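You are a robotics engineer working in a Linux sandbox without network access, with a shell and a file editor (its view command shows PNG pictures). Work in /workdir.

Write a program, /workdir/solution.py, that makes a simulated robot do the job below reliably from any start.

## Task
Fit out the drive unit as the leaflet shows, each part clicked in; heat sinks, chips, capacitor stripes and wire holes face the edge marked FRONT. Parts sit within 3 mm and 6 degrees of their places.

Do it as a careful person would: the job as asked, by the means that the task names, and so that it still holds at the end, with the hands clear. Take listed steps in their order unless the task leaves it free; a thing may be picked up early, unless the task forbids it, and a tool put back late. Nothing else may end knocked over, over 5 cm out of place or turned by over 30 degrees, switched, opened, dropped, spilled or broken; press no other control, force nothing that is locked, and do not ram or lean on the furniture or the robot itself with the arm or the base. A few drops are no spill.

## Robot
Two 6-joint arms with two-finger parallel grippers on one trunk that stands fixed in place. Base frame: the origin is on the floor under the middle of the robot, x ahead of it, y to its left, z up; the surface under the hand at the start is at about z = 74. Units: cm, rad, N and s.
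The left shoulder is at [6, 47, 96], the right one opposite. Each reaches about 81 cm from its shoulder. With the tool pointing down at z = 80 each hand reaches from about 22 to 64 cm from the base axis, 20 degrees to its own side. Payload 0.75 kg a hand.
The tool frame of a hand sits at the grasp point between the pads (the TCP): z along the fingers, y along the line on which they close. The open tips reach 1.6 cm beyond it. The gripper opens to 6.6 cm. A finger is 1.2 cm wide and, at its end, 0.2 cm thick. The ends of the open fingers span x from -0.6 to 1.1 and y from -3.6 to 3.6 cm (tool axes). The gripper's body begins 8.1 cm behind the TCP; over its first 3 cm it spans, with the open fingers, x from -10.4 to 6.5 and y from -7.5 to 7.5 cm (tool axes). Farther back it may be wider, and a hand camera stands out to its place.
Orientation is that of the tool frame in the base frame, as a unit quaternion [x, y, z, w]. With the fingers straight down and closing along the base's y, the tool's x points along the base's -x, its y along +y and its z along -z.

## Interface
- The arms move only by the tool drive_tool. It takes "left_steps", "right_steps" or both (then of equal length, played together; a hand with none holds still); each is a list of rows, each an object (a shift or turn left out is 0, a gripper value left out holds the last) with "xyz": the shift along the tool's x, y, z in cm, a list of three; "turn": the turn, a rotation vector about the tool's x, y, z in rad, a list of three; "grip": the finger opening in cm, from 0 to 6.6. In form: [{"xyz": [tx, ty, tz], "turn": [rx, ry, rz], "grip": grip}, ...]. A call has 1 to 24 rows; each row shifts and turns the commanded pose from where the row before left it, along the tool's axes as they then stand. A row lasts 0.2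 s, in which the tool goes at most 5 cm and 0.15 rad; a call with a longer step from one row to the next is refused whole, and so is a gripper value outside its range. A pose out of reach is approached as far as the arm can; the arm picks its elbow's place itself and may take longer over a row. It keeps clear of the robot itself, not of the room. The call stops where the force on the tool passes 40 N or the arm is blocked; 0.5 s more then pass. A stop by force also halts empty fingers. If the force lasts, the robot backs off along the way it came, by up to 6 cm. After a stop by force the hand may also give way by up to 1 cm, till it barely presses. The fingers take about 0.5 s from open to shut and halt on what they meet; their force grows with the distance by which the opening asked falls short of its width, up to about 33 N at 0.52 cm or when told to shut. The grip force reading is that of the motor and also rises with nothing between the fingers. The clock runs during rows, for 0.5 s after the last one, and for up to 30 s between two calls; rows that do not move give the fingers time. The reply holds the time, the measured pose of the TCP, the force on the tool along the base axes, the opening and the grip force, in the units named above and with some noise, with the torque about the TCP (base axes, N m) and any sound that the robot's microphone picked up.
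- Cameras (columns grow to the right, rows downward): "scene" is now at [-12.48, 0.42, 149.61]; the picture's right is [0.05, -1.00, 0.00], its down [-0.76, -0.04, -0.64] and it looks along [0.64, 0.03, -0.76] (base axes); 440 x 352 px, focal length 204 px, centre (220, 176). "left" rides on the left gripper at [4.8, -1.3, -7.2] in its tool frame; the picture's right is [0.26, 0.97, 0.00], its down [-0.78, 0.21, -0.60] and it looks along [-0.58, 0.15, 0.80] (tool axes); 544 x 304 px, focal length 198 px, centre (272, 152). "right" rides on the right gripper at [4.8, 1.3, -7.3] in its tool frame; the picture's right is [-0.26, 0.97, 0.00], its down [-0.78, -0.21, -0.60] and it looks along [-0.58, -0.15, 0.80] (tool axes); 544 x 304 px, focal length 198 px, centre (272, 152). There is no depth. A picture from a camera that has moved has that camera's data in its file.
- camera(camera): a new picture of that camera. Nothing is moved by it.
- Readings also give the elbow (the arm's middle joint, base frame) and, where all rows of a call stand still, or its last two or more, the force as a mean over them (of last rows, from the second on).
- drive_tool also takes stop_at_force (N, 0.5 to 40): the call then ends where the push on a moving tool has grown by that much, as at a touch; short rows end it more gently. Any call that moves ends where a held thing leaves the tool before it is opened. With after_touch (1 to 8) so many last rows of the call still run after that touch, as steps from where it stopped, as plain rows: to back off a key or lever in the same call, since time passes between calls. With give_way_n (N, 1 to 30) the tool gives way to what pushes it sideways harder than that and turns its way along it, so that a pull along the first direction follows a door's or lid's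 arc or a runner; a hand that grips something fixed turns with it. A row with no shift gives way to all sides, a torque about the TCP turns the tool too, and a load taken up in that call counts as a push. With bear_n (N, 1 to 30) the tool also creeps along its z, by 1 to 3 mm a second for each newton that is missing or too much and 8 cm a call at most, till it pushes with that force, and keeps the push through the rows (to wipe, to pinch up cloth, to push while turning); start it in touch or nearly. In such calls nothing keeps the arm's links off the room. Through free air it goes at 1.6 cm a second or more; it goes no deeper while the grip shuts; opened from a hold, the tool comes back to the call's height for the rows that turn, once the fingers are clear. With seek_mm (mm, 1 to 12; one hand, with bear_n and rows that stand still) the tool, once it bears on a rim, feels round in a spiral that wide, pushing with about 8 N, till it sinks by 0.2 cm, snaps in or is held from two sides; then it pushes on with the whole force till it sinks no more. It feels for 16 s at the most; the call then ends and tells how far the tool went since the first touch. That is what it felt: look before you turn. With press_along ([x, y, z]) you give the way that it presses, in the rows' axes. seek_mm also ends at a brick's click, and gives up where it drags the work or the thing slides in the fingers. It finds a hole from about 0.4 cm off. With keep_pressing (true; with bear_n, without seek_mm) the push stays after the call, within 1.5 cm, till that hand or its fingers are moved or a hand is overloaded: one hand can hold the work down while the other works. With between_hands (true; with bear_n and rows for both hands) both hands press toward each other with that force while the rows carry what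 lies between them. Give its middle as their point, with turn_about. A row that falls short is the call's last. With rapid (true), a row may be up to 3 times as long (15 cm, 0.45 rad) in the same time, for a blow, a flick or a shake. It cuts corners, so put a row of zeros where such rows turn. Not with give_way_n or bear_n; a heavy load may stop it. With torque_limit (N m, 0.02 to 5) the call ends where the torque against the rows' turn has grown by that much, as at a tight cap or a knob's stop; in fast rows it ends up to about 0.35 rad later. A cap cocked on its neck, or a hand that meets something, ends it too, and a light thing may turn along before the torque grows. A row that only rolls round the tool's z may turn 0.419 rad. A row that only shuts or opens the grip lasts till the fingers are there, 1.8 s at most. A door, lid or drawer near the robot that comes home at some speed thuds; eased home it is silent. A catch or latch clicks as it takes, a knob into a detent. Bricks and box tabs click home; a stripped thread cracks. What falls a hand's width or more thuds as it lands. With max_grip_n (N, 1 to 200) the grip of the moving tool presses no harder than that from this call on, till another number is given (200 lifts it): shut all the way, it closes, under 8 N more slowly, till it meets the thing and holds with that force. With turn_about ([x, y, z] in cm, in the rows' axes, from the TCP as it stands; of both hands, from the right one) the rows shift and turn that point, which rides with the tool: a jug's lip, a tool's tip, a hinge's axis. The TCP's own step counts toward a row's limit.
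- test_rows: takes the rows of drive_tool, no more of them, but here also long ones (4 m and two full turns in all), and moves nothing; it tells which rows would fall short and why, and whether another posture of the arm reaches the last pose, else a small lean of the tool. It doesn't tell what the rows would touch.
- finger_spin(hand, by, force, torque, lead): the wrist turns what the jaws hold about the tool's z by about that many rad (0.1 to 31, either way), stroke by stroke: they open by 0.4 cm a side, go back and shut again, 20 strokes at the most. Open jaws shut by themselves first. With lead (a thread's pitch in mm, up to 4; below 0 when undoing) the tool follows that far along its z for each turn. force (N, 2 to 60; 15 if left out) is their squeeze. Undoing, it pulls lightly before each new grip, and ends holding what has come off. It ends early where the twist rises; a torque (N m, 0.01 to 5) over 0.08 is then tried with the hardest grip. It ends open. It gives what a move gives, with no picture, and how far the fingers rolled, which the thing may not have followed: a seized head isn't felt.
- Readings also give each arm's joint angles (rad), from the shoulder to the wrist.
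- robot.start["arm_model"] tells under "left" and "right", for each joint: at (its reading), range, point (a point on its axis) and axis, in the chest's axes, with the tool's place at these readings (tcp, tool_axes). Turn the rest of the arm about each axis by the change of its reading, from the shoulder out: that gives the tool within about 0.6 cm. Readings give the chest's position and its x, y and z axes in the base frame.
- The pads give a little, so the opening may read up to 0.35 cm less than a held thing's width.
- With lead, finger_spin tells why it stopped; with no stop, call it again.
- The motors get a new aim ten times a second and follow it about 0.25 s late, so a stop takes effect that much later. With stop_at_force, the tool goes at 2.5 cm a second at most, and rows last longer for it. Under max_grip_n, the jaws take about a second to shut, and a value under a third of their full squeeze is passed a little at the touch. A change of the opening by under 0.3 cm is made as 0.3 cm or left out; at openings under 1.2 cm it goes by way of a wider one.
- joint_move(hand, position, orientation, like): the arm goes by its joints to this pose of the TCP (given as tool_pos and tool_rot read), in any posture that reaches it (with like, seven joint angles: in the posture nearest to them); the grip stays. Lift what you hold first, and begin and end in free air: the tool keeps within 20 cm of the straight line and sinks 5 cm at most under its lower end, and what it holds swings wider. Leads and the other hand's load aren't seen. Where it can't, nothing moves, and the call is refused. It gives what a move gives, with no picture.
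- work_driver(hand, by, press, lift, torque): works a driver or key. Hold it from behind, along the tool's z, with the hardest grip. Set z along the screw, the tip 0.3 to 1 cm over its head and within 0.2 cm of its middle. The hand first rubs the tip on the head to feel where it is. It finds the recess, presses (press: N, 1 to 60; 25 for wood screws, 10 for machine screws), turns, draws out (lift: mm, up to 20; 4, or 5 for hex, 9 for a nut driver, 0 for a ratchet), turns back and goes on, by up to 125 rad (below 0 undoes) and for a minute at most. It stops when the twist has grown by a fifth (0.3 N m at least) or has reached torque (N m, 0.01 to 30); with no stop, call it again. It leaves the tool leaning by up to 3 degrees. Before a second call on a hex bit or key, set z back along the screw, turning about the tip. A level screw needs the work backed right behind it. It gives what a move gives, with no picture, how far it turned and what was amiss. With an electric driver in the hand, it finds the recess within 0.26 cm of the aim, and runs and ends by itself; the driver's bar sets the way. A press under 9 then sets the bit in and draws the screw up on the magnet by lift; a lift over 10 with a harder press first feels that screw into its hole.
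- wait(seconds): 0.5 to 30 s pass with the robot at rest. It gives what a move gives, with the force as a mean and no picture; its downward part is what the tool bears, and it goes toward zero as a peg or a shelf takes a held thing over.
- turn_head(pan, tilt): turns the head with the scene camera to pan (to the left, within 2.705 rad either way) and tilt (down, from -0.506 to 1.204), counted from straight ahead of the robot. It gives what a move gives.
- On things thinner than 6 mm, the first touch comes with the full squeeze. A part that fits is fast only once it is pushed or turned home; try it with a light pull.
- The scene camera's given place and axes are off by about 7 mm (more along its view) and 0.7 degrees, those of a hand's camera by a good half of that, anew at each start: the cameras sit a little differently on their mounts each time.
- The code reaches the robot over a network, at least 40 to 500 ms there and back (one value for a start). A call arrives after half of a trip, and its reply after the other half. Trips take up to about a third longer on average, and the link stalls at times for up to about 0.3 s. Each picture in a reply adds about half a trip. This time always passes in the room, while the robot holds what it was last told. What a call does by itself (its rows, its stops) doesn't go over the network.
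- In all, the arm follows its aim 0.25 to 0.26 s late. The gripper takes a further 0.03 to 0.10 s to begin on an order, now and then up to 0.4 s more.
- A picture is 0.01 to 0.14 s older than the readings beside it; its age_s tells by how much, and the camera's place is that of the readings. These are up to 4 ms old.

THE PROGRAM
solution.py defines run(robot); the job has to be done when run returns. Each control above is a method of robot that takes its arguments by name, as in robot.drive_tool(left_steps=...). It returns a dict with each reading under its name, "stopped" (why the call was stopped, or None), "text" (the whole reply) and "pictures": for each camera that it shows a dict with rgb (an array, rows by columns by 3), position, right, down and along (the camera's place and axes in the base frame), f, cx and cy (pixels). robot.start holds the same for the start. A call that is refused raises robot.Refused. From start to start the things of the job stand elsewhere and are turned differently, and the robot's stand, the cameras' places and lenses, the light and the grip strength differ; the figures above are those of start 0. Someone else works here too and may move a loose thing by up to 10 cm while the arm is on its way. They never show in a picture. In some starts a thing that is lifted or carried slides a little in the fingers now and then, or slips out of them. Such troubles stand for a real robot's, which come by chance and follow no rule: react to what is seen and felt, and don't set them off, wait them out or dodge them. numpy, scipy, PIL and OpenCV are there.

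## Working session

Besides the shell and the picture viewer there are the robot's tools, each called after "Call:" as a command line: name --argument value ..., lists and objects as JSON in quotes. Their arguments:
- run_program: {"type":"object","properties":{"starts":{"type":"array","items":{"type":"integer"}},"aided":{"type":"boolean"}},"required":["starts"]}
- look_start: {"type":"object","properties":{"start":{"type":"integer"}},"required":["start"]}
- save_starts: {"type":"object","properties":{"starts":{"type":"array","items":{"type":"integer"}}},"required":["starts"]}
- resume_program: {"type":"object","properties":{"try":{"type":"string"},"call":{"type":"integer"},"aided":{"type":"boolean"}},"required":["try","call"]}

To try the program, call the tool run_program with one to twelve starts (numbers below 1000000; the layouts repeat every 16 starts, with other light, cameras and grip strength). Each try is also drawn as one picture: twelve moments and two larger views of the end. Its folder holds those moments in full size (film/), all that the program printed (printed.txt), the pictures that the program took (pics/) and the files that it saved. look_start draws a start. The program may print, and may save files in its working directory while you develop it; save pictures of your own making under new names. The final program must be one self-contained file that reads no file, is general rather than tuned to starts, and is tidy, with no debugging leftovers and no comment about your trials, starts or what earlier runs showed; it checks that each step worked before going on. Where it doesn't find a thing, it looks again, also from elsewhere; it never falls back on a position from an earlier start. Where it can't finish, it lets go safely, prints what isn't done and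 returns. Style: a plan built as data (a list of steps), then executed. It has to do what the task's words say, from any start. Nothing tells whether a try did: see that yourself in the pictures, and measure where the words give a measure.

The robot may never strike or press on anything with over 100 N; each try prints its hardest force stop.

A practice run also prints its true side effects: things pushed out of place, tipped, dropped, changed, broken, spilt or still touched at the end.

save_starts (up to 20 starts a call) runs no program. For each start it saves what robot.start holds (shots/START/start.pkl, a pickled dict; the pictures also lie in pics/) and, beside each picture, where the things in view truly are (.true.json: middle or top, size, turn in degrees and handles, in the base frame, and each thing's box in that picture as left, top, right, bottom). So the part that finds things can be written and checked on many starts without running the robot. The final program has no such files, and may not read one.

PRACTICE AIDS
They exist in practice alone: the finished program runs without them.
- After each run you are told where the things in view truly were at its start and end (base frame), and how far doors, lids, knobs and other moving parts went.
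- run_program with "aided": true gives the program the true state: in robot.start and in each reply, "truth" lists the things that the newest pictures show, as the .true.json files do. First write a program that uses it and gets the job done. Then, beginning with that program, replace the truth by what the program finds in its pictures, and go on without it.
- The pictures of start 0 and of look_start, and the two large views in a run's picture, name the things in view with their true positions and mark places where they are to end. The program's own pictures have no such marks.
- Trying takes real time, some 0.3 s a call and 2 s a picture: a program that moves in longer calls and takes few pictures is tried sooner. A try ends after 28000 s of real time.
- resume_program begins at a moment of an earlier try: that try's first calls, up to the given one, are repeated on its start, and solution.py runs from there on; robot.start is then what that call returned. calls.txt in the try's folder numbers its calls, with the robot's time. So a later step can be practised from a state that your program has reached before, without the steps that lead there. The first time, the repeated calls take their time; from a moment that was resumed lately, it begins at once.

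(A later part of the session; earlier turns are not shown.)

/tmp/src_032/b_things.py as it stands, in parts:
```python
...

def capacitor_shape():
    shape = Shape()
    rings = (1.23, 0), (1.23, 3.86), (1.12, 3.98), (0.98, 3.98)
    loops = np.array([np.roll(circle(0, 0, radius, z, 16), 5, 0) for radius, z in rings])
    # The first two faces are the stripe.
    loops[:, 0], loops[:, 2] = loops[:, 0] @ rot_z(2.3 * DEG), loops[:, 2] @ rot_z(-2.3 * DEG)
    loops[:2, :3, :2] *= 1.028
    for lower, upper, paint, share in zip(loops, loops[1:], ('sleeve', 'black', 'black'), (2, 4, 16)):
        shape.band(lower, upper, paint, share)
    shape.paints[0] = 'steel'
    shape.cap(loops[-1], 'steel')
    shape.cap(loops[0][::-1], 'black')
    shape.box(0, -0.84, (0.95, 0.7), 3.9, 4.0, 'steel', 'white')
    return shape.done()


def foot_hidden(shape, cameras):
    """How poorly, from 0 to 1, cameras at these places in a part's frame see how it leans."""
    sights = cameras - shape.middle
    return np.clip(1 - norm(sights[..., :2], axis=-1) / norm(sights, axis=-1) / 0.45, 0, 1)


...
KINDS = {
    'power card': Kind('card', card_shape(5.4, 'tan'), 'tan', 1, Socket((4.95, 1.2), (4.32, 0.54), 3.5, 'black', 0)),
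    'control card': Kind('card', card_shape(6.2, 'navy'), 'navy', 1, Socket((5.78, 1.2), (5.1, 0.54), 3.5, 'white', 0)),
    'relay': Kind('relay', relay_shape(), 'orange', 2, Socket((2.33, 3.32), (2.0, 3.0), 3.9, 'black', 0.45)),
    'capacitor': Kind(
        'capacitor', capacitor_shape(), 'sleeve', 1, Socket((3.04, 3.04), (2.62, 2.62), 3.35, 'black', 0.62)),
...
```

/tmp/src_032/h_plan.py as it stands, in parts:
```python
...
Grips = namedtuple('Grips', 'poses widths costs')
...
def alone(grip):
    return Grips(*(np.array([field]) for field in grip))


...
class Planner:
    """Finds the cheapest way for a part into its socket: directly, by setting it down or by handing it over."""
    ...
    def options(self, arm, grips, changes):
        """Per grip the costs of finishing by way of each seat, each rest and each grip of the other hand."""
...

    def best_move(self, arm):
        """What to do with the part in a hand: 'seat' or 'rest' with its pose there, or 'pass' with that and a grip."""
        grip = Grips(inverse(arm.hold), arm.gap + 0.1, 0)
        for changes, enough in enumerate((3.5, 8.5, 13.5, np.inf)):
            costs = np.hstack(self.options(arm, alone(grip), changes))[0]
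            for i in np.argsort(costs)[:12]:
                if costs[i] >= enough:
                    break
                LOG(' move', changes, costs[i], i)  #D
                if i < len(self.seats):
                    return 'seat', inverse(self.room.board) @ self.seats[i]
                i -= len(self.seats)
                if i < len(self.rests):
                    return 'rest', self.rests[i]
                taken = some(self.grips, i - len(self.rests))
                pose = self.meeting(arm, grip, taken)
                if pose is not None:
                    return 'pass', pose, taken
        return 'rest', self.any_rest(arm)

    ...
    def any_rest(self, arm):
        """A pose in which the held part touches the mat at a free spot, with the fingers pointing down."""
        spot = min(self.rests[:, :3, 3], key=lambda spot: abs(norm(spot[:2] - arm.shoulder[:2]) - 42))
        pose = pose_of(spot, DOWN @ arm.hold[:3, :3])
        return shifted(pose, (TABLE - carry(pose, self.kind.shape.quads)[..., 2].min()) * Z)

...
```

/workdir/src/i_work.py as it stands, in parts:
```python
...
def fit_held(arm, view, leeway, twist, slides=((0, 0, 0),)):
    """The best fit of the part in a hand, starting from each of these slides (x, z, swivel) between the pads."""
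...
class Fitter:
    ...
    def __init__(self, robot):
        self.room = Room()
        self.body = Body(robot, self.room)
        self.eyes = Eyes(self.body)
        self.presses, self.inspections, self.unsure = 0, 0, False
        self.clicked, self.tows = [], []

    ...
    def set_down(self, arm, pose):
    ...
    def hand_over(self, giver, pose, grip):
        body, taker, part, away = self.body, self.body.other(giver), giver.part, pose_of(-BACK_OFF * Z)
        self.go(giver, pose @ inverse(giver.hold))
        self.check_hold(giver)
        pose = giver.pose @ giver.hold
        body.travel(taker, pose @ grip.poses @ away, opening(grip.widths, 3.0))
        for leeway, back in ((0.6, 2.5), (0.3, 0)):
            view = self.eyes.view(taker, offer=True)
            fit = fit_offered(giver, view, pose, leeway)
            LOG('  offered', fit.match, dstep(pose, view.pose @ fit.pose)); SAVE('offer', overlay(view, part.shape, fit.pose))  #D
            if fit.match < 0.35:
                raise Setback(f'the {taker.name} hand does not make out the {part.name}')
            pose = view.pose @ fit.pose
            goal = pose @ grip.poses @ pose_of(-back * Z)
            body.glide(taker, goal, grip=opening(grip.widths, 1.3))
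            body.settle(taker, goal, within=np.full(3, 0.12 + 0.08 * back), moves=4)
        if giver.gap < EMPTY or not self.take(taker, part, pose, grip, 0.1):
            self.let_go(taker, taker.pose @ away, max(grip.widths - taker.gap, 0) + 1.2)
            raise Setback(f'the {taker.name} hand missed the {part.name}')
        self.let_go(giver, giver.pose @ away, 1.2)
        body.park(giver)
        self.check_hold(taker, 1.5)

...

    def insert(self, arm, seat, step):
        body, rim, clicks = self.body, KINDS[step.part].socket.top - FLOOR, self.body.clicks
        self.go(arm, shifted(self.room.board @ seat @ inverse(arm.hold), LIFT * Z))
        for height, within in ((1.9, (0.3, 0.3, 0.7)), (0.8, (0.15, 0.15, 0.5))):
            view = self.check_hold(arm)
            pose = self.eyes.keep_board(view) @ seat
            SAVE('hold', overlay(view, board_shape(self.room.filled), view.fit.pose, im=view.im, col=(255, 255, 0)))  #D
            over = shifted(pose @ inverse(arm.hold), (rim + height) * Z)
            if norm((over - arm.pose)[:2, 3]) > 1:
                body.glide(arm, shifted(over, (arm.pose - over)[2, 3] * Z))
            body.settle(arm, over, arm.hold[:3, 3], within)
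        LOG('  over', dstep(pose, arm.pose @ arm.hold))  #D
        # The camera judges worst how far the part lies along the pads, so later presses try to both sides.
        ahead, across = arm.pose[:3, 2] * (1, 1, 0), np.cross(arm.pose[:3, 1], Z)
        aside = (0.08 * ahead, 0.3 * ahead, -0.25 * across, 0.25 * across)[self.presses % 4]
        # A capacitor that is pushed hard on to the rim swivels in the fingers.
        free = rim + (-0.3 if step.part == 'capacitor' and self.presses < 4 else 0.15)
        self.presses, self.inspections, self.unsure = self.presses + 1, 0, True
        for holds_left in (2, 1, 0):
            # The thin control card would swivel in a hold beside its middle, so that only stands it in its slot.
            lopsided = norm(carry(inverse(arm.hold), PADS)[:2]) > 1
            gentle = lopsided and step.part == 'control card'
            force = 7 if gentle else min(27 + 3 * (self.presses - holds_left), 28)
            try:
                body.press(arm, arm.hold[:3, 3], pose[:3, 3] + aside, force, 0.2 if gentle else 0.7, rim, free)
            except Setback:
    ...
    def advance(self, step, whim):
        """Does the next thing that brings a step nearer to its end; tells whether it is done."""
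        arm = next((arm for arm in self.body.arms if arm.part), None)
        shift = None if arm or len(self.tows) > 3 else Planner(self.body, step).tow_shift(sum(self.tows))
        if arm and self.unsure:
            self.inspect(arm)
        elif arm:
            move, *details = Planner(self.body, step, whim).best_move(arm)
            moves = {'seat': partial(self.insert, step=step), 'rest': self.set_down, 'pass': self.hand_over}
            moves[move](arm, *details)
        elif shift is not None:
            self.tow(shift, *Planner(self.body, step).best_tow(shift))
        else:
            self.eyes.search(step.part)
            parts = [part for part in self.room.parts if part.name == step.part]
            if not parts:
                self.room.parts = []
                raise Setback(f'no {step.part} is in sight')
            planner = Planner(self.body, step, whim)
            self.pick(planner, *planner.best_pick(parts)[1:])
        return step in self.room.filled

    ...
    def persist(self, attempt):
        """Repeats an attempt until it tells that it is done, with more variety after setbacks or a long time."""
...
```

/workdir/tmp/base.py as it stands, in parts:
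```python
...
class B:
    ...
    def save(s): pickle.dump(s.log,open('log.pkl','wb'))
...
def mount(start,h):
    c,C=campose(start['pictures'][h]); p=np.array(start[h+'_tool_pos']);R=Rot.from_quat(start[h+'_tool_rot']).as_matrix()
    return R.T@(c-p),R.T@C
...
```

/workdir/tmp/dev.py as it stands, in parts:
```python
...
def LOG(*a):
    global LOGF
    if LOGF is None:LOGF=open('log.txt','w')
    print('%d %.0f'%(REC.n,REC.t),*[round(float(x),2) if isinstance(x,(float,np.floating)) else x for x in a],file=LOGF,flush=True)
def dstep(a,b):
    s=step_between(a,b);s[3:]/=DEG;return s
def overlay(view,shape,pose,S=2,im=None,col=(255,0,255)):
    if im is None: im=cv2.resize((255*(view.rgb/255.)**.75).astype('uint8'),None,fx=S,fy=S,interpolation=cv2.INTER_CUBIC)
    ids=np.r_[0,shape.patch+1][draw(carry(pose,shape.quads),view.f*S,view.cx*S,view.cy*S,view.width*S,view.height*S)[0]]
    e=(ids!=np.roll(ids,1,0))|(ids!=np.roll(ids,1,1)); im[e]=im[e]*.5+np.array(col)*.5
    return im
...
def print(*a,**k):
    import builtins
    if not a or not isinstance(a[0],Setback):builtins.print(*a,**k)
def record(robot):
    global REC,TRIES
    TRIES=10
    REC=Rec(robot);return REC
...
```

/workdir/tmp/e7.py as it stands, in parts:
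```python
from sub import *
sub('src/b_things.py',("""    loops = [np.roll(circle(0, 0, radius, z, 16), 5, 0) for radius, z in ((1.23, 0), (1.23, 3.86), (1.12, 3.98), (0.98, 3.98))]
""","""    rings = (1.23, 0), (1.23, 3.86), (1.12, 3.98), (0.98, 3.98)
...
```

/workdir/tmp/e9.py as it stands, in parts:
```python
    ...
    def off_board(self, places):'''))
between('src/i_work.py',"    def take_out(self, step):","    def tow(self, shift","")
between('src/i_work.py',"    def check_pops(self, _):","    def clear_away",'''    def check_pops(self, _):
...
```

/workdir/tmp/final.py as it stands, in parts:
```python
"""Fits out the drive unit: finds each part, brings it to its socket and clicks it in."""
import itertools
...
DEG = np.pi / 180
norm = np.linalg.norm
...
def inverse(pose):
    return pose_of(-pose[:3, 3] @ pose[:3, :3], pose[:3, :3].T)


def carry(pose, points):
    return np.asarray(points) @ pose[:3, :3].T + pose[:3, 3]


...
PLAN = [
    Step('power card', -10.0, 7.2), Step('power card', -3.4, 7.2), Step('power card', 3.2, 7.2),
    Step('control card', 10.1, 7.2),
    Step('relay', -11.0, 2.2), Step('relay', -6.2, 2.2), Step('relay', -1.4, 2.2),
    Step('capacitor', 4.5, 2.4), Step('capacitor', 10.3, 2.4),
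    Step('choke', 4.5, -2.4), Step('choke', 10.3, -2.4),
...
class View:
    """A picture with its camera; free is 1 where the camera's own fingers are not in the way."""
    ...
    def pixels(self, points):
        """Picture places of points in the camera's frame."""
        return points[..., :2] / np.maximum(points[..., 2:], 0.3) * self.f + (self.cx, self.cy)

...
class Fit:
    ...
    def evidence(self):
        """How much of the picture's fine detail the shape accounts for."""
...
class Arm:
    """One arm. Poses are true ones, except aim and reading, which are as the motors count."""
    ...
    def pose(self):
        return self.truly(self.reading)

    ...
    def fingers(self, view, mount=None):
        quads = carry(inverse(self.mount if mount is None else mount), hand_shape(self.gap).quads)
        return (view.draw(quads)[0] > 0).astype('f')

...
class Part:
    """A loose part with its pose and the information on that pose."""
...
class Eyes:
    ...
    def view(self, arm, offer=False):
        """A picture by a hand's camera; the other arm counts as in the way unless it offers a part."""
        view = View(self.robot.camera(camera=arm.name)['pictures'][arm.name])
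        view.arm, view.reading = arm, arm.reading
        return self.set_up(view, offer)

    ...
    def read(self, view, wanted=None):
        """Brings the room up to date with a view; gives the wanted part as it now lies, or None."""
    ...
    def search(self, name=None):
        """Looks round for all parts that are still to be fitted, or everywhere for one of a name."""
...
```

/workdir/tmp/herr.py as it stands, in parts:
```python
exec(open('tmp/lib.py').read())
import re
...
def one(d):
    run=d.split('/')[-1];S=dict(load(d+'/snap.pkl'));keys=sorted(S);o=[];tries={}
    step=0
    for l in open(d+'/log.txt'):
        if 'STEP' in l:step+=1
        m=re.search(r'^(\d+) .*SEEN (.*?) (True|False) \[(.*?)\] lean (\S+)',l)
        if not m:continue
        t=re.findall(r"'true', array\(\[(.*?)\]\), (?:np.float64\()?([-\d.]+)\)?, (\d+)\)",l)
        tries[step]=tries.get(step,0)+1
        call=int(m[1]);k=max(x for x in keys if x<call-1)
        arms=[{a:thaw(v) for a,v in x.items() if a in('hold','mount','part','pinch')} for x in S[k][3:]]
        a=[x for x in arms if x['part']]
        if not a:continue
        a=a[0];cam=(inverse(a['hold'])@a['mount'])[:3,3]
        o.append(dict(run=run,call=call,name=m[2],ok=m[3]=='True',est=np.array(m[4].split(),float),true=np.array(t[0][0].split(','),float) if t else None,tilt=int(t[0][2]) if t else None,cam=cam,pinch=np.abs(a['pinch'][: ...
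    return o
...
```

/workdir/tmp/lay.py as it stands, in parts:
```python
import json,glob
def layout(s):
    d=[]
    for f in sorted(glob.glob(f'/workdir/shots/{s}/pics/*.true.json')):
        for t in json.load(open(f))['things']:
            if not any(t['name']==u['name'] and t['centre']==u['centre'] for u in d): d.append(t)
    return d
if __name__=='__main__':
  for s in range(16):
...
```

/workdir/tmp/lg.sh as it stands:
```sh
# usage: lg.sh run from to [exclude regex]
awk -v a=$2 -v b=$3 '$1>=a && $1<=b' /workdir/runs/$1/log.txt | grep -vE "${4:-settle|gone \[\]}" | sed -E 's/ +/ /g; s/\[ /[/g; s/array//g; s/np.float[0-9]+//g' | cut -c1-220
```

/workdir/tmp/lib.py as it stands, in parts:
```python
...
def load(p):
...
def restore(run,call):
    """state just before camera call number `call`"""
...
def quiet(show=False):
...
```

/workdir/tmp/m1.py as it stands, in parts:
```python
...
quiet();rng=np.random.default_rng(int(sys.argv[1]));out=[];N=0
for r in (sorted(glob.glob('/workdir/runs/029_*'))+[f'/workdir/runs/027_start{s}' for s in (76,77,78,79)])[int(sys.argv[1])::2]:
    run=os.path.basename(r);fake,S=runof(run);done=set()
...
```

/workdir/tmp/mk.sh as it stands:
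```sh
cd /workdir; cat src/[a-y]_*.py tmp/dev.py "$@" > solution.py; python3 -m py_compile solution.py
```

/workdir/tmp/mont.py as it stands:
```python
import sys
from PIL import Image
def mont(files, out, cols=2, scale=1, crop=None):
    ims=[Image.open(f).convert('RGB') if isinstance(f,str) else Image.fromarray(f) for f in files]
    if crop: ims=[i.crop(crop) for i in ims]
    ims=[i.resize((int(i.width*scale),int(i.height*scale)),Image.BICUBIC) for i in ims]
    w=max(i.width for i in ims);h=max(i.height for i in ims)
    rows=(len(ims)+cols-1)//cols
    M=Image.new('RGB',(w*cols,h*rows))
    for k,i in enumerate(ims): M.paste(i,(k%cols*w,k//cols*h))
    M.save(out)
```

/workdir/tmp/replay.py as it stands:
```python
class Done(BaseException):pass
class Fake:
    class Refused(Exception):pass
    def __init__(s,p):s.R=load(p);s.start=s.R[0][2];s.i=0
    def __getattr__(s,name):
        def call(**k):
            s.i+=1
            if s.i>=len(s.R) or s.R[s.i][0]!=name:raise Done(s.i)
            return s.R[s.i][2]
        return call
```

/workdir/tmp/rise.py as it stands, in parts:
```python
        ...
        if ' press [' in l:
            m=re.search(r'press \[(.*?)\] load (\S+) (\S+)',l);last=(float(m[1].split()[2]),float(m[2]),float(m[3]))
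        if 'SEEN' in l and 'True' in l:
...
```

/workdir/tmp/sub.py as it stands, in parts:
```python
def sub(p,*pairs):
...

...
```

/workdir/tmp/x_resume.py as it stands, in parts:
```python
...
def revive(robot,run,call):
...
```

```bash
cd /workdir && cat > tmp/capb.py <<'E'
exec(open('tmp/lib.py').read())
quiet()
from multiprocessing import Pool
np.set_printoptions(precision=2,suppress=True,linewidth=170)
A=pickle.load(open('tmp/herr.pkl','rb'))
B=[a for a in A if a['name']=='capacitor' and a['true'] is not None and a['tilt']<6 and (a['ok'] or a['est'][2]>.45)]
def grab(run):
    o=[]
    for a in B:
        if a['run']!=run:continue
        F=restore(run,a['snap']);arm=F.arm;view=F.eyes.view(arm)
        firm=fit_held(arm,view,.4,.4);arm.hold=arm.mount@firm.pose
        o.append((a,dict(view.__dict__),dict(arm.__dict__,part=None)))
    return o
with Pool(8) as p:G=sum(p.map(grab,sorted({a['run'] for a in B})),[])
pickle.dump(G,open('tmp/capb.pkl','wb'))
print(len(G),[t for t in load('032_start152')[0][2].get('truth',[]) if 'capac' in t['name']][:1])
E
python3 tmp/capb.py; cat > tmp/capc.py <<'E'
exec(open('tmp/lib.py').read())
quiet()
from multiprocessing import Pool
np.set_printoptions(precision=2,suppress=True,linewidth=170)
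G=pickle.load(open('tmp/capb.pkl','rb'))
src=open('src/b_things.py').read();src=src[src.index('def capacitor_shape'):src.index('def foot_hidden')]
def one(g):
    a,v,d=g;view=View.__new__(View);view.__dict__.update(v);arm=Arm.__new__(Arm);arm.__dict__.update(d);arm.part=Part('capacitor',np.eye(4),np.eye(6))
    true=a['true']-(0,-.2,.1)-a['est'][:3]+2*Z
    f=fit_held(arm,view,4,TW);rel=inverse(arm.hold)@arm.mount@f.pose
    e=true-carry(rel,2*Z);c=a['cam']-(0,0,2);h=c[:2]/norm(c[:2]);el=np.degrees(np.arctan2(c[2],norm(c[:2])))
    return [el,e[:2]@h,e[0]*h[1]-e[1]*h[0],e[2],rel[:2,2]@h/DEG,f.match,f.evidence()/1000]
for r,TW in(('1.23',.3),('1.23',4),('1.21',.3),('1.21',4),('1.19',4)):
    exec(src.replace('1.23',r));KINDS['capacitor']=KINDS['capacitor']._replace(shape=capacitor_shape())
    with Pool(8) as p:R=np.array(p.map(one,G))
    for lo,hi in((25,42),(42,55),(55,70),(70,90)):
        S=R[(R[:,0]>=lo)&(R[:,0]<hi)];print(r,TW,lo,len(S),S[:,1:].mean(0),S[:,1:5].std(0))
E
python3 tmp/capc.py
```

```text
109 [{'name': 'capacitor', 'centre': [52.1, -29.0, 76.0], 'size': [2.5, 2.5, 4.0], 'yaw': -139.0, 'tilt': 0, 'foot_top_z': [74.0, 78.0]}]
1.23 0.3 25 20 [ 0.27 -0.02  0.09  0.01  0.85  2.42] [0.1  0.05 0.07 0.15]
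1.23 0.3 42 12 [0.08 0.02 0.04 0.   0.87 2.91] [0.07 0.05 0.07 0.03]
1.23 0.3 55 66 [ 0.05  0.01  0.08 -0.05  0.81  1.84] [0.06 0.06 0.07 0.31]
1.23 0.3 70 11 [-0.01  0.03  0.14 -0.04  0.73  1.63] [0.05 0.12 0.08 0.1 ]
1.23 4 25 20 [ 0.27 -0.02  0.09  0.03  0.85  2.41] [0.09 0.05 0.07 0.18]
1.23 4 42 12 [0.08 0.02 0.04 0.   0.87 2.9 ] [0.07 0.05 0.07 0.02]
1.23 4 55 66 [ 0.05  0.01  0.08 -0.01  0.8   1.82] [0.08 0.06 0.08 0.73]
1.23 4 70 11 [-0.13  0.08  0.11 -3.1   0.72  1.65] [0.1  0.15 0.27 2.72]
1.21 0.3 25 20 [ 0.22 -0.02  0.07 -0.05  0.84  2.38] [0.1  0.05 0.07 0.16]
1.21 0.3 42 12 [ 0.05  0.02  0.01 -0.11  0.86  2.81] [0.07 0.05 0.07 0.05]
1.21 0.3 55 66 [ 0.03  0.01  0.05 -0.2   0.8   1.77] [0.06 0.06 0.07 0.36]
1.21 0.3 70 11 [-0.01  0.03  0.12 -0.01  0.73  1.57] [0.06 0.12 0.07 0.12]
1.21 4 25 20 [ 0.23 -0.02  0.07 -0.03  0.84  2.37] [0.1  0.05 0.07 0.22]
1.21 4 42 12 [ 0.05  0.02  0.01 -0.11  0.86  2.81] [0.07 0.05 0.07 0.05]
1.21 4 55 66 [ 0.03  0.01  0.05 -0.16  0.79  1.75] [0.09 0.06 0.09 0.87]
1.21 4 70 11 [-0.13  0.08  0.11 -2.94  0.7   1.59] [0.1  0.17 0.25 2.7 ]
1.19 4 25 20 [ 0.18 -0.02  0.05 -0.14  0.83  2.31] [0.1  0.05 0.07 0.25]
1.19 4 42 12 [ 0.02  0.02 -0.01 -0.26  0.85  2.7 ] [0.07 0.05 0.08 0.07]
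1.19 4 55 66 [ 0.01  0.01  0.03 -0.27  0.78  1.67] [0.09 0.07 0.1  1.07]
1.19 4 70 11 [-0.14  0.08  0.1  -3.21  0.69  1.57] [0.11 0.18 0.25 2.74]
```

```bash
cd /workdir && cat > tmp/capd.py <<'E'
exec(open('tmp/lib.py').read())
G=pickle.load(open('tmp/capb.pkl','rb'))
ims=[]
for a,v,d in G:
    c=a['cam']-(0,0,2);el=np.degrees(np.arctan2(c[2],norm(c[:2])))
    if el<42 and a['n']==1:
        sw=dstep(inverse(d['pinch']),d['hold'])
        print(a['run'],a['ok'],a['tilt'],round(a['lean']),'hold vs planned (part frame)',np.round(sw,2),a['cam'].round())
        if len(ims)<4 and not a['ok']:
            view=View.__new__(View);view.__dict__.update(v);p=inverse(d['mount'])@d['hold'];sh=KINDS['capacitor'].shape
            u=view.pixels(carry(p,sh.middle)[None])[0]
            im=np.array(overlay(view,sh,p));x,y=(2*u).astype(int)
            raw=cv2.resize(view.rgb,None,fx=2,fy=2,interpolation=cv2.INTER_CUBIC)
            ims.append(np.vstack([cv2.resize(i[max(y-110,0):max(y-110,0)+220,x-80:x+80],None,fx=2,fy=2) for i in(raw,im)]))
from PIL import Image;Image.fromarray(np.hstack(ims)).save('tmp/a.png')
E
python3 tmp/capd.py
```

```text
027_start81 False 4 30 hold vs planned (part frame) [ 0.07  0.05  0.   -0.18  0.59  1.03] [-5. -6.  7.]
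027_start83 True 0 28 hold vs planned (part frame) [ 0.08  0.02  0.01  0.81 -0.45 -0.69] [-5. -6.  8.]
029_start113 False 0 30 hold vs planned (part frame) [-0.   -0.08 -0.04 -0.08  0.65 -0.26] [-5. -6.  7.]
029_start115 True 0 29 hold vs planned (part frame) [ 0.1   0.03  0.08  0.74 -0.72 -0.17] [-5. -6.  7.]
029_start115 False 5 36 hold vs planned (part frame) [ 0.1  -0.04  0.05  1.   -0.83 -1.56] [-3. -7.  6.]
029_start120 False 2 30 hold vs planned (part frame) [ 0.13  0.01  0.03 -0.32  0.13 -0.64] [-5. -7.  7.]
029_start122 True 0 23 hold vs planned (part frame) [-0.01  0.01 -0.01  0.06 -0.11  0.01] [1. 8. 9.]
029_start123 False 3 29 hold vs planned (part frame) [ 0.03  0.    0.17  0.44 -0.04  1.49] [-7. -5.  7.]
031_start138 True 1 23 hold vs planned (part frame) [-0.    0.05 -0.04 -0.09 -0.32  0.45] [1. 8. 9.]
031_start145 False 1 30 hold vs planned (part frame) [ 0.09 -0.   -0.11 -0.47 -0.24  2.5 ] [-6. -7.  8.]
032_start147 True 3 37 hold vs planned (part frame) [-0.   -0.07 -0.09  0.02  0.03 -1.8 ] [-3. -8.  6.]
032_start152 False 2 30 hold vs planned (part frame) [ 0.04 -0.03  0.05 -0.14  0.71  0.47] [-5. -7.  8.]
032_start154 True 0 23 hold vs planned (part frame) [ 0.    0.    0.05  0.02 -0.36  0.09] [1. 8. 8.]
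```

View /workdir/tmp/a.png

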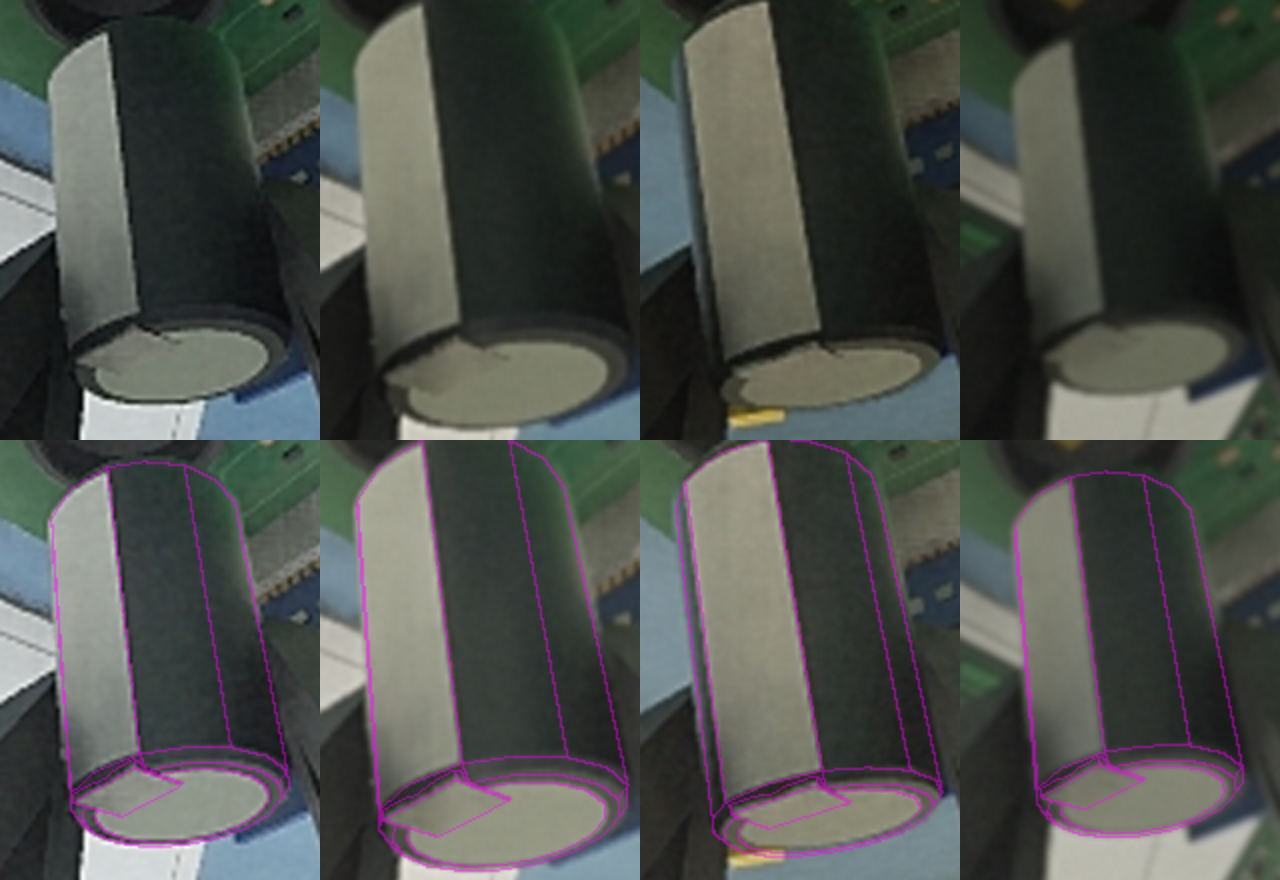

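```bash
cd /workdir && grep -hE " tow|TOWED" runs/032_start147/log.txt runs/032_start153/log.txt | sed -E 's/ +/ /g' | cut -c1-170; echo; grep -E "TOWED" runs/0{27,29,31}_start*/log.txt | sed -E 's/ +/ /g' | cut -c1-150; python3 - <<'E'
exec(open('tmp/lib.py').read())
import re
last=None
for i,(n,a,r,*_) in enumerate(load('032_start147')):
    b=[t for t in r.get('truth',[]) if t['name']=='drive unit']
    if b and (last is None or norm(np.subtract(b[0]['centre'],last))>.15):last=b[0]['centre'];print(i,last,b[0]['yaw'])
for d in sorted(glob.glob('runs/0[23][1279]_start*')):
    if not os.path.exists(d+'/log.txt') or d<'runs/027':continue
    P=[]
    for l in open(d+'/log.txt'):
        if ' over ' in l:P=[]
        m=re.search(r'press \[(.*?)\] load (\S+)',l)
        if m:P.append((float(m[1].split()[2]),float(m[2])))
        if 'SEEN' in l and 'fuse True' in l:
            h=max([z for z,f in P if f>9],default=0)
            if h>.8:print(d,l.split()[0],h,max(f for z,f in P if z>.8),l.split('lean')[1][:6])
E
grep -n "FACES" src/*.py
```

```text
44 77 tow [-3.55 -0.63 0. ] 0 1.16 1.9 close[1. 0. 0.] along[ 0. 0.38 -0.92] tip[-1.4 -2.3 3. ]
55 96 towing [-0.42 0.28 -0.04] 3.36 [19.6, -17.4, -4.3]
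56 99 towing [-1.27 0.48 -0.03] 3.36 [20.0, -12.2, -4.4]
57 101 towing [-2.17 0.35 0.01] 3.36 [20.4, -8.5, -1.8]
58 104 towing [-2.84 -0.1 0.04] 3.36 [16.6, -1.7, -2.1]
59 106 towing [-3.31 -0.43 0.04] 3.36 [19.0, -2.5, 0.0]
63 111 TOWED [-3.22 -0.41 0. ] [ 0.36 -3.22 -0.02 0.06 0.14 1.22]

runs/027_start86/log.txt:66 124 TOWED [-3.31 -0.69 0. ] [ 3.37 -0.17 0.03 -0.04 0. -1.17]
runs/027_start86/log.txt:337 590 TOWED [0.38 2.58 0. ] [-0.96 -2.39 0.06 0.25 -0.01 0.03]
runs/027_start89/log.txt:67 134 TOWED [-3.31 -0.88 0. ] [ 0.85 -3.33 0.01 -0.2 0.14 -0.45]
runs/029_start115/log.txt:60 109 TOWED [-3.52 0.07 0. ] [-3.51 -0.17 0.04 -0.14 0.03 0.62]
runs/029_start118/log.txt:64 122 TOWED [-3.37 -0.77 -0. ] [ 3.45 -0.12 0.01 0.01 -0.12 -0.79]
runs/029_start118/log.txt:415 734 TOWED [ 0.38 2.22 -0. ] [-0.9 -2.05 0.05 -0.03 -0.01 0.04]
runs/029_start121/log.txt:65 125 TOWED [-3.35 -0.35 0. ] [ 0.3 -3.35 -0.01 0.07 0.1 1.89]
runs/031_start137/log.txt:61 100 TOWED [-3.34 -0.93 0. ] [ 0.89 -3.34 -0.01 -0.29 0.13 -0.25]
runs/031_start150/log.txt:72 120 TOWED [-3.12 -1.2 -0. ] [ 3.33 0.35 -0.01 -0.1 0.02 -1. ]
runs/031_start150/log.txt:333 510 TOWED [0.48 2.38 0. ] [-1.01 -2.2 0.04 0.09 0.01 -0.34]
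0 [48.0, 2.0, 76.0] -4.0
9 [43.5, 0.9, 76.0] -4.0
runs/029_start114 642 0.99 9.58  45.78
runs/029_start122 565 0.93 9.34  50.9 
runs/031_start138 639 0.98 23.31  50.34
runs/031_start142 520 0.82 15.6  51.23
runs/031_start146 620 1.07 9.36  44.34
runs/032_start154 537 0.9 12.1  49.6 
runs/032_start157 596 0.86 11.76  50.6 
src/e_scan.py:6:FACES = [np.eye(3), rot_x(np.pi), rot_x(np.pi / 2), rot_y(np.pi / 2), rot_x(-np.pi / 2), rot_y(-np.pi / 2)]
src/e_scan.py:43:        return FACES[:2] + [FACES[2] @ rot_z(roll) for roll in np.arange(6) * np.pi / 3]
src/e_scan.py:45:        return FACES[::2]
src/e_scan.py:46:    return FACES[:{1: 6, 2: 4, 4: 3}[kind.turns]]
src/h_plan.py:134:        rots = [rot_z(yaw * DEG) @ FACES[face] for face in faces for yaw in range(0, 360, 30)]
```

```bash
cd /workdir && PYTHONPATH=tmp python3 - <<'E'
from sub import *
sub('src/h_plan.py',
('''    def best_move(self, arm):
        """What to do with the part in a hand: 'seat' or 'rest' with its pose there, or 'pass' with that and a grip."""
        grip = Grips(inverse(arm.hold), arm.gap + 0.1, 0)
''','''    def best_move(self, arm, presses, offers):
        """What to do with the part in a hand: 'seat' or 'rest' with its pose there, or 'pass' with that and a grip.

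        The presses and the offers to the other hand that have failed with this hold speak against more of them.
        """
        grip, doubts = Grips(inverse(arm.hold), arm.gap + 0.1, 0), (presses ** 3, 0, offers ** 2)
'''),
("""            costs = np.hstack(self.options(arm, alone(grip), changes))[0]
""","""            costs = np.hstack(list(map(np.add, self.options(arm, alone(grip), changes), doubts)))[0]
"""))
sub('src/i_work.py',
("""        self.presses, self.inspections, self.unsure = 0, 0, False
        self.clicked""","""        self.presses, self.offers, self.inspections, self.unsure = 0, 0, 0, False
        self.clicked"""),
("""        self.presses, self.inspections, self.unsure = 0, 0, False
        return True""","""        self.presses, self.offers, self.inspections, self.unsure = 0, 0, 0, False
        return True"""),
("""        pose = giver.pose @ giver.hold
""","""        pose, self.offers = giver.pose @ giver.hold, self.offers + 1
"""),
("""        # The camera judges worst how far the part lies along the pads, so later presses try to both sides.
        ahead, across = arm.pose[:3, 2] * (1, 1, 0), np.cross(arm.pose[:3, 1], Z)
        aside = (0.08 * ahead, 0.3 * ahead, -0.25 * across, 0.25 * across)[self.presses % 4]
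        # A capacitor that is pushed hard on to the rim swivels in the fingers.
        free = rim + (-0.3 if step.part == 'capacitor' and self.presses < 4 else 0.15)
""","""        # A capacitor, or a fuse held by its faces, swivels in the fingers when it is pushed hard on to the rim.
        swivels = step.part == 'capacitor' or arm.part.kind.sort == 'fuse' and arm.gap < 1.5
        aside, free = self.aim_aside(arm), rim + (-0.3 if swivels and len(self.room.snags) < 5 else 0.15)
"""),
("""    def insert(self, arm, seat, step):
""",'''    def aim_aside(self, arm):
        """How far beside its socket to aim a part, which lags behind a leaning hand."""
        ahead, across = arm.pose[:3, 2] * (1, 1, 0), np.cross(arm.pose[:3, 1], Z)
        lag = {'capacitor': 0.33, 'block': 0.15, 'fuse': 0}.get(arm.part.kind.sort, 0.08)
        # The camera judges worst how far the part lies along the pads, so later presses try to both sides.
        trial = (0.12, -0.22, 0.25)[len(self.room.snags) // 2 % 3] if self.presses else 0
        return lag * ahead + trial * across * np.copysign(1, across @ ahead)

    def insert(self, arm, seat, step):
'''),
("""        elif arm:
            move, *details = Planner(self.body, step, whim).best_move(arm)
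""","""        elif arm and self.presses + self.offers > 4:
            self.set_down(arm, Planner(self.body, step).any_rest(arm))
        elif arm:
            move, *details = Planner(self.body, step, whim).best_move(arm, self.presses, self.offers)
"""))
E
cat tmp/x_resume.py; cat tmp/x_84.py; grep -nE "^(74[6-9]|75[0-5])\b" runs/032_start152/calls.txt | cut -c1-100; python3 - <<'E'
import pickle,numpy as np
A=pickle.load(open('/workdir/tmp/herr.pkl','rb'))
print(sorted((round(a['lean']),int(a['ok']),int(a['cam'][2])) for a in A if 'fuse' in a['name'] and a['pinch']==0 and a['n']==1))
E
```

```text
def load(p):
    f=open(p,'rb');o=[]
    while True:
        try:o.append(pickle.load(f))
        except (EOFError,pickle.UnpicklingError):return o
def thaw(t):
    if t[0]=='Part':
        d={k:thaw(v) for k,v in t[1].items()};p=Part(d['name'],d['pose'],d['info']);p.__dict__.update(d)
        for r in t[2]:
            q=p
            if r:q=Part(*r[:3]);q.score=r[3]
            p.rivals.append(q)
        return p
    if t[0] in('Box','Step'):return globals()[t[0]](*t[1])
    if t[0] in('list','tuple'):return (list if t[0]=='list' else tuple)(thaw(x) for x in t[1])
    return t[1]
def revive(robot,run,call):
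    F=Fitter(robot);S=dict(load(f'/workdir/runs/{run}/snap.pkl'))
    for o,d in zip((F.eyes,F.body,F.room,*F.body.arms),S[call-1]):o.__dict__.update({k:thaw(v) for k,v in d.items()})
    F.body.note(robot.start);F.eyes.hints=[]
    r=F.body.play(F.body.arms[0],[dict(xyz=[0,0,-0.25])]*4+[dict(xyz=[0,0,0.25])]*4,stop_at_force=0.5);LOG(r['stopped'])
    F.clicked=list(F.room.filled)
    return F
def run(robot):
    robot=record(robot);f=revive(robot,'027_start84',572)
    for p in f.room.parts:p.hopeless=False
    f.eyes.lost=[]
    for _ in range(1):
        step = next((step for step in PLAN if step not in f.room.filled), None);LOG('STEP',step)
        f.persist(partial(f.advance,step))
    LOG('END')
746:746 967.8 s drive_tool
747:747 967.9 s camera
748:748 969.4 s drive_tool
749:749 971.4 s drive_tool
750:750 976.8 s drive_tool
751:751 977.9 s drive_tool
752:752 977.9 s camera
753:753 979.7 s drive_tool
754:754 979.8 s camera
755:755 986.5 s drive_tool
[(28, 1, 7), (34, 1, 7), (38, 1, 6), (42, 1, 11), (42, 1, 12), (43, 1, 10), (43, 1, 11), (43, 1, 11), (43, 1, 12), (44, 1, 11), (44, 1, 11), (44, 1, 11), (44, 1, 11), (44, 1, 11), (44, 1, 11), (44, 1, 12), (44, 1, 12), (45, 1, 4), (45, 1, 11), (45, 1, 11), (45, 1, 12), (46, 1, 11), (46, 1, 12), (48, 1, 4), (49, 1, 4), (49, 1, 4), (49, 1, 4), (49, 1, 4), (50, 1, 4), (50, 1, 11), (50, 1, 11), (50, 1, 11), (50, 1, 11), (50, 1, 12), (51, 1, 3), (51, 1, 10), (51, 1, 10), (51, 1, 11), (51, 1, 11), (51, 1, 11), (51, 1, 11), (52, 1, 3), (52, 1, 11), (52, 1, 11), (53, 1, 11), (53, 1, 11), (53, 1, 11), (53, 1, 11), (53, 1, 12), (56, 1, 2), (57, 0, 3), (57, 1, 2), (58, 0, 3), (59, 1, 2), (59, 1, 3), (59, 1, 3), (66, 1, 2)]
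```

```bash
cd /workdir && cat > tmp/x_152.py <<'E'
def run(robot):
    robot=record(robot);f=revive(robot,'032_start152',752)
    f.presses,f.unsure=2,True
    step = next((step for step in PLAN if step not in f.room.filled), None);LOG('STEP',step)
    f.persist(partial(f.advance,step))
    LOG('END')
E
sh tmp/mk.sh tmp/x_resume.py tmp/x_152.py
```

```text
(no output)
```

Call:
resume_program --try "032_start152" --call 751 --aided true

```text
start 152: the program ran to its end; ended at 1064 s after 56 calls; force stops 0; side effects: none; picture: runs/033_start152/film.png
truly, at the start (base frame, cm): drive unit middle [48.4, -9.9, 76.0], turned 2.0 degrees; power card middle [52.5, 32.0, 77.0], turned -90.0 degrees; power card middle [52.5, 25.0, 77.0], turned -90.0 degrees; power card middle [52.5, 18.0, 77.0], turned -90.0 degrees; control card middle [47.0, 22.0, 77.0], turned -90.0 degrees; relay middle [60.1, 9.2, 75.8], turned 55.0 degrees; relay middle [67.5, 31.7, 75.8], turned -20.0 degrees; relay middle [60.0, 14.9, 75.8], turned -163.0 degrees; capacitor middle [52.1, -29.0, 76.0], turned -139.0 degrees; capacitor middle [44.4, -32.5, 76.0], turned -93.0 degrees; choke middle [40.2, -24.3, 75.2], turned 55.0 degrees; choke middle [67.6, -33.8, 75.2], turned 156.0 degrees; blue fuse middle [42.2, 6.2, 74.4], turned -161.0 degrees; red fuse middle [26.4, 16.0, 74.4], turned -142.0 degrees; yellow fuse middle [50.7, 6.0, 74.4], turned -71.0 degrees; three-way terminal block middle [26.1, -9.2, 75.3], turned 123.0 degrees
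truly, at the end (base frame, cm): drive unit middle [48.4, -10.0, 76.0], turned 2.0 degrees; power card middle [51.3, -3.4, 79.3], turned 2.0 degrees; power card middle [44.8, -3.6, 79.2], turned 1.0 degrees; power card middle [38.2, -3.8, 79.2], turned 2.0 degrees; control card middle [58.2, -2.8, 79.2], turned 2.0 degrees; relay middle [42.1, -8.2, 78.4], turned 3.0 degrees; relay middle [46.9, -8.0, 78.4], turned -179.0 degrees; relay middle [37.3, -8.3, 78.4], turned -177.0 degrees; capacitor middle [52.8, -7.6, 78.7], turned 2.0 degrees; capacitor middle [58.6, -7.4, 78.7], turned 3.0 degrees; choke middle [52.9, -12.4, 77.9], turned -88.0 degrees; choke middle [58.7, -12.2, 77.9], turned -178.0 degrees; blue fuse middle [37.5, -13.0, 78.3], turned 1.0 degrees; red fuse middle [42.2, -12.9, 78.3], turned 2.0 degrees; yellow fuse middle [47.1, -12.7, 78.3], turned 2.0 degrees; three-way terminal block middle [26.1, -9.2, 75.3], turned 123.0 degrees
```

```bash
cd /workdir; sh tmp/lg.sh 033_start152 0 9999 "settle|gone \[\]|press|board|tray" | cut -c1-150; sed -i 's/f.presses,f.unsure=2,True/f.presses,f.unsure=5,True/' tmp/x_152.py; sh tmp/mk.sh tmp/x_resume.py tmp/x_152.py
```

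```text
1 979 << ["stopped in row 2 (left hand): the force on the tool changed by as much as was asked; the commanded pose now lies on the row's line, as far 
1 979 stopped in row 2 (left hand): the force on the tool changed by as much as was asked; the commanded pose now lies on the row's line, as far along
1 979 STEP Step(part='yellow fuse', x=-1.4, y=-2.5)
5 982 hold firm 0.72 106 loose 0.72 187 [-0.08 -0.01 0.01 0.07 2.96 -0.3 ]
5 982 hold firm 0.72 106 loose 0.73 219 [0.52 -0.02 -0.11 -0.04 -11.13 0.12]
5 982 INSPECTED [1.25 -0.18 0.24 -0.73 -15.43 -0.36]
5 982 move 2 8.55 845
5 982 meeting 1.58 [44.28 5.97 92.98]
7 990 hold firm 0.45 141 loose 0.7 369 [0.08 0.02 0.43 0.7 -8.99 0.02]
9 996 offered 0.57 [0.03 0.27 0.14 -0.14 -0.43 1.47]
11 998 offered 0.42 [-0.02 -0.02 0.08 0.33 -0.53 0.73]
13 1000 shut 2.88 2.84 [-0.02 0.1 -0.02 0.14 0.15 -0.08]
17 1007 hold firm 0.61 1852 loose 0.65 1875 [-0.01 -0.05 0.1 -0.23 -0.01 -0.01]
17 1007 move 1 4.15 407
17 1007 meeting 1.67 [45.41 5.46 95.37]
19 1014 hold firm 0.52 1923 loose 0.54 1966 [-0.02 -0.1 0.19 -0.55 -0.07 0.01]
21 1019 offered 0.74 [-0.1 0.04 0.17 -1.11 -0.79 -1.9 ]
23 1021 offered 0.72 [0.04 -0.05 0.01 -0.31 0.13 -0.7 ]
25 1024 shut 0.79 0.84 [0.08 0.09 0.16 0.01 -0.03 0.16]
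29 1030 hold firm 0.7 279 loose 0.71 325 [-0.02 0.01 -0.14 -0.03 -0.7 0.18]
29 1030 move 0 1.27 0
32 1041 hold firm 0.74 474 loose 0.76 498 [0.04 -0. 0.18 0.25 0.66 -0.16]
34 1043 hold firm 0.77 472 loose 0.77 478 [0. -0. 0.02 -0.05 0.19 -0.01]
37 1046 over [0.08 -0.02 1.57 0.37 -0.46 0.18]
52 1060 << ['heard: snap']
54 1061 SEEN yellow fuse True [0.05 -0.04 0.11 -0.2 -0.12 0.05] lean 0.24 [('true', ([0.01, -0.15, 0.05]), 0.0, 1)]
56 1064 END
```

Call:
resume_program --try "032_start152" --call 751 --aided true

```text
start 152: the program ran to its end; ended at 1181 s after 148 calls; force stops 0; side effects: none; picture: runs/034_start152/film.png
truly, at the start (base frame, cm): drive unit middle [48.4, -9.9, 76.0], turned 2.0 degrees; power card middle [52.5, 32.0, 77.0], turned -90.0 degrees; power card middle [52.5, 25.0, 77.0], turned -90.0 degrees; power card middle [52.5, 18.0, 77.0], turned -90.0 degrees; control card middle [47.0, 22.0, 77.0], turned -90.0 degrees; relay middle [60.1, 9.2, 75.8], turned 55.0 degrees; relay middle [67.5, 31.7, 75.8], turned -20.0 degrees; relay middle [60.0, 14.9, 75.8], turned -163.0 degrees; capacitor middle [52.1, -29.0, 76.0], turned -139.0 degrees; capacitor middle [44.4, -32.5, 76.0], turned -93.0 degrees; choke middle [40.2, -24.3, 75.2], turned 55.0 degrees; choke middle [67.6, -33.8, 75.2], turned 156.0 degrees; blue fuse middle [42.2, 6.2, 74.4], turned -161.0 degrees; red fuse middle [26.4, 16.0, 74.4], turned -142.0 degrees; yellow fuse middle [50.7, 6.0, 74.4], turned -71.0 degrees; three-way terminal block middle [26.1, -9.2, 75.3], turned 123.0 degrees
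truly, at the end (base frame, cm): drive unit middle [48.4, -10.0, 76.0], turned 2.0 degrees; power card middle [51.3, -3.4, 79.3], turned 2.0 degrees; power card middle [44.8, -3.6, 79.2], turned 1.0 degrees; power card middle [38.2, -3.8, 79.2], turned 2.0 degrees; relay middle [42.1, -8.2, 78.4], turned 3.0 degrees; relay middle [46.9, -8.0, 78.4], turned -179.0 degrees; relay middle [37.3, -8.3, 78.4], turned -177.0 degrees; capacitor middle [52.8, -7.6, 78.7], turned 2.0 degrees; capacitor middle [58.6, -7.4, 78.7], turned 3.0 degrees; choke middle [52.9, -12.4, 77.9], turned -88.0 degrees; choke middle [58.7, -12.2, 77.9], turned -178.0 degrees; blue fuse middle [37.5, -13.0, 78.3], turned 1.0 degrees; red fuse middle [42.2, -12.9, 78.3], turned 2.0 degrees; yellow fuse middle [47.0, -12.7, 78.3], turned 1.0 degrees; three-way terminal block middle [26.1, -9.2, 75.3], turned 123.0 degrees; five-way terminal block middle [43.1, -41.6, 75.3], turned 75.0 degrees
```

```bash
cd /workdir; sh tmp/lg.sh 034_start152 0 9999 "settle|gone \[\]|press|board|tray" | cut -c1-150
```

```text
1 979 << ["stopped in row 2 (left hand): the force on the tool changed by as much as was asked; the commanded pose now lies on the row's line, as far 
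1 979 stopped in row 2 (left hand): the force on the tool changed by as much as was asked; the commanded pose now lies on the row's line, as far along
1 979 STEP Step(part='yellow fuse', x=-1.4, y=-2.5)
5 982 hold firm 0.67 36 loose 0.71 176 [-0.11 -0. 0.02 -0. 3.73 -0.2 ]
5 982 hold firm 0.67 36 loose 0.71 215 [0.49 -0.01 -0.09 -0.04 -10.86 0.23]
5 982 INSPECTED [1.26 -0.17 0.27 -0.66 -16.37 -0.31]
7 986 hold firm 0.71 268 loose 0.69 266 [0.07 0. 0.03 -0.06 -2.51 0.13]
17 998 plan 0 0.55 pick 0.08 skew 0.0 right close[-1. 0. 0.] along[0. 0. -1.] tip[0. 0. 1.8]
19 1001 wanted ('yellow fuse', 0.82, 2.6, ([-0.06, 1.08, 0.63, 89.62, -1.93, 1.42]), 1)
19 1001 cost 0.08 inf sunk -0.23
19 1001 plan 1 4.63 pick 0.83 skew 0.0 right close[-1. 0. 0.] along[0. -0.79 -0.61] tip[0. 0. 2.3]
21 1008 wanted ('yellow fuse', 0.84, 4.2, ([-0.1 , -0.01, 4.38, 0.51, 179.48, 0.82]), 1)
21 1008 cost 0.83 2.43 sunk -0.0
21 1008 plan 1 5.4 pick 0.62 skew 0.0 right close[1. 0. 0.] along[0. -0.92 -0.38] tip[0. -0.2 2.2]
23 1016 wanted ('yellow fuse', 0.96, 2.8, ([-0.12, 0.08, -0.06, -1.38, -0.09, -0.76]), 1)
23 1016 cost 0.62 0.49 sunk -0.1
32 1027 shut 2.78 2.84 [-0.12 0.1 0.11 -0.18 -0.1 -0.36]
35 1030 hold firm 0.89 2673 loose 0.89 2658 [-0. -0.01 0. -0.54 0.01 -0.02]
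35 1030 move 1 3.77 1
37 1037 hold firm 0.83 1834 loose 0.83 1860 [0. -0.01 -0. 1.49 -0.09 -0.1 ]
39 1039 hold firm 0.83 1956 loose 0.84 1989 [0. 0.02 -0. 1.19 0.03 0.06]
40 1041 over [-0.04 -0. 1.99 0.39 -0.26 -0.22]
62 1061 SEEN yellow fuse False [-0.07 -0.16 0.53 0.47 -0.39 -0.92] lean 62.07 [('true', ([0.01, 0.05, 0.65]), -1.0, 6)]
64 1065 SETBACK the yellow fuse did not click in
68 1071 hold firm 0.71 849 loose 0.71 856 [-0. -0. -0. 0.35 -0.03 -0.01]
68 1071 hold firm 0.71 849 loose 0.68 846 [0.01 0.12 -0.01 3.76 -0.04 0.11]
68 1071 INSPECTED [0.01 -0.12 0.03 -0.54 -0.37 0.41]
68 1071 move 1 6.25 1
70 1080 hold firm 0.85 1799 loose 0.85 1823 [0. 0.04 -0. 1.88 -0.02 0.08]
72 1082 hold firm 0.83 1830 loose 0.83 1823 [-0. 0. 0. -0.27 -0.02 0.01]
75 1085 over [0.13 -0.02 2.13 -0.46 0.25 0.44]
94 1102 SEEN yellow fuse False [-0.13 0.13 1.19 0.19 -0.07 -1.47] lean 62.93 [('true', ([0.1 , -0.36, 1.25]), -1.0, 5)]
96 1106 SETBACK the yellow fuse did not click in
100 1112 hold firm 0.76 1011 loose 0.76 1013 [-0. -0.02 -0. 0.25 -0.02 -0.03]
100 1112 hold firm 0.76 1011 loose 0.71 993 [0.01 0.11 -0.01 3.52 -0.02 0.12]
100 1112 INSPECTED [-0.01 -0.17 -0.19 0.2 0.09 0.21]
100 1112 move 1 7.5 51
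102 1119 hold firm 0.89 2516 loose 0.89 2510 [0. 0.02 0. -0.59 -0.02 0.14]
111 1130 plan 1 5.25 pick 1.21 skew 0.0 right close[-1. 0. 0.] along[0. -0.71 -0.71] tip[0. 0. 2.3]
114 1141 wanted ('yellow fuse', 0.85, 3.7, ([0.03, 0.02, -0.1 , 1.29, -1.1 , 0.11]), 1)
114 1141 cost 1.21 1.22 sunk 0.05
123 1152 shut 2.79 2.84 [0.09 0.11 0.01 0.29 -0.26 0.05]
126 1155 hold firm 0.86 1441 loose 0.86 1445 [0.01 -0.01 -0.05 0.14 -0.04 0.04]
126 1155 move 0 1.78 1
129 1162 hold firm 0.85 1916 loose 0.85 1936 [-0.04 0.02 0.18 -0.7 0.29 -0.07]
131 1164 hold firm 0.83 1789 loose 0.82 1847 [-0.02 0.05 0.19 -0.32 -0.05 0.25]
132 1166 over [0.01 -0.02 1.93 0.2 0.31 0.02]
143 1176 << ['heard: snap']
146 1178 SEEN yellow fuse True [0.01 0.07 0.06 1.59 -0.11 -1.42] lean 41.85 [('true', ([-0.09, -0.15, 0.05]), -2.0, 1)]
148 1182 END
```

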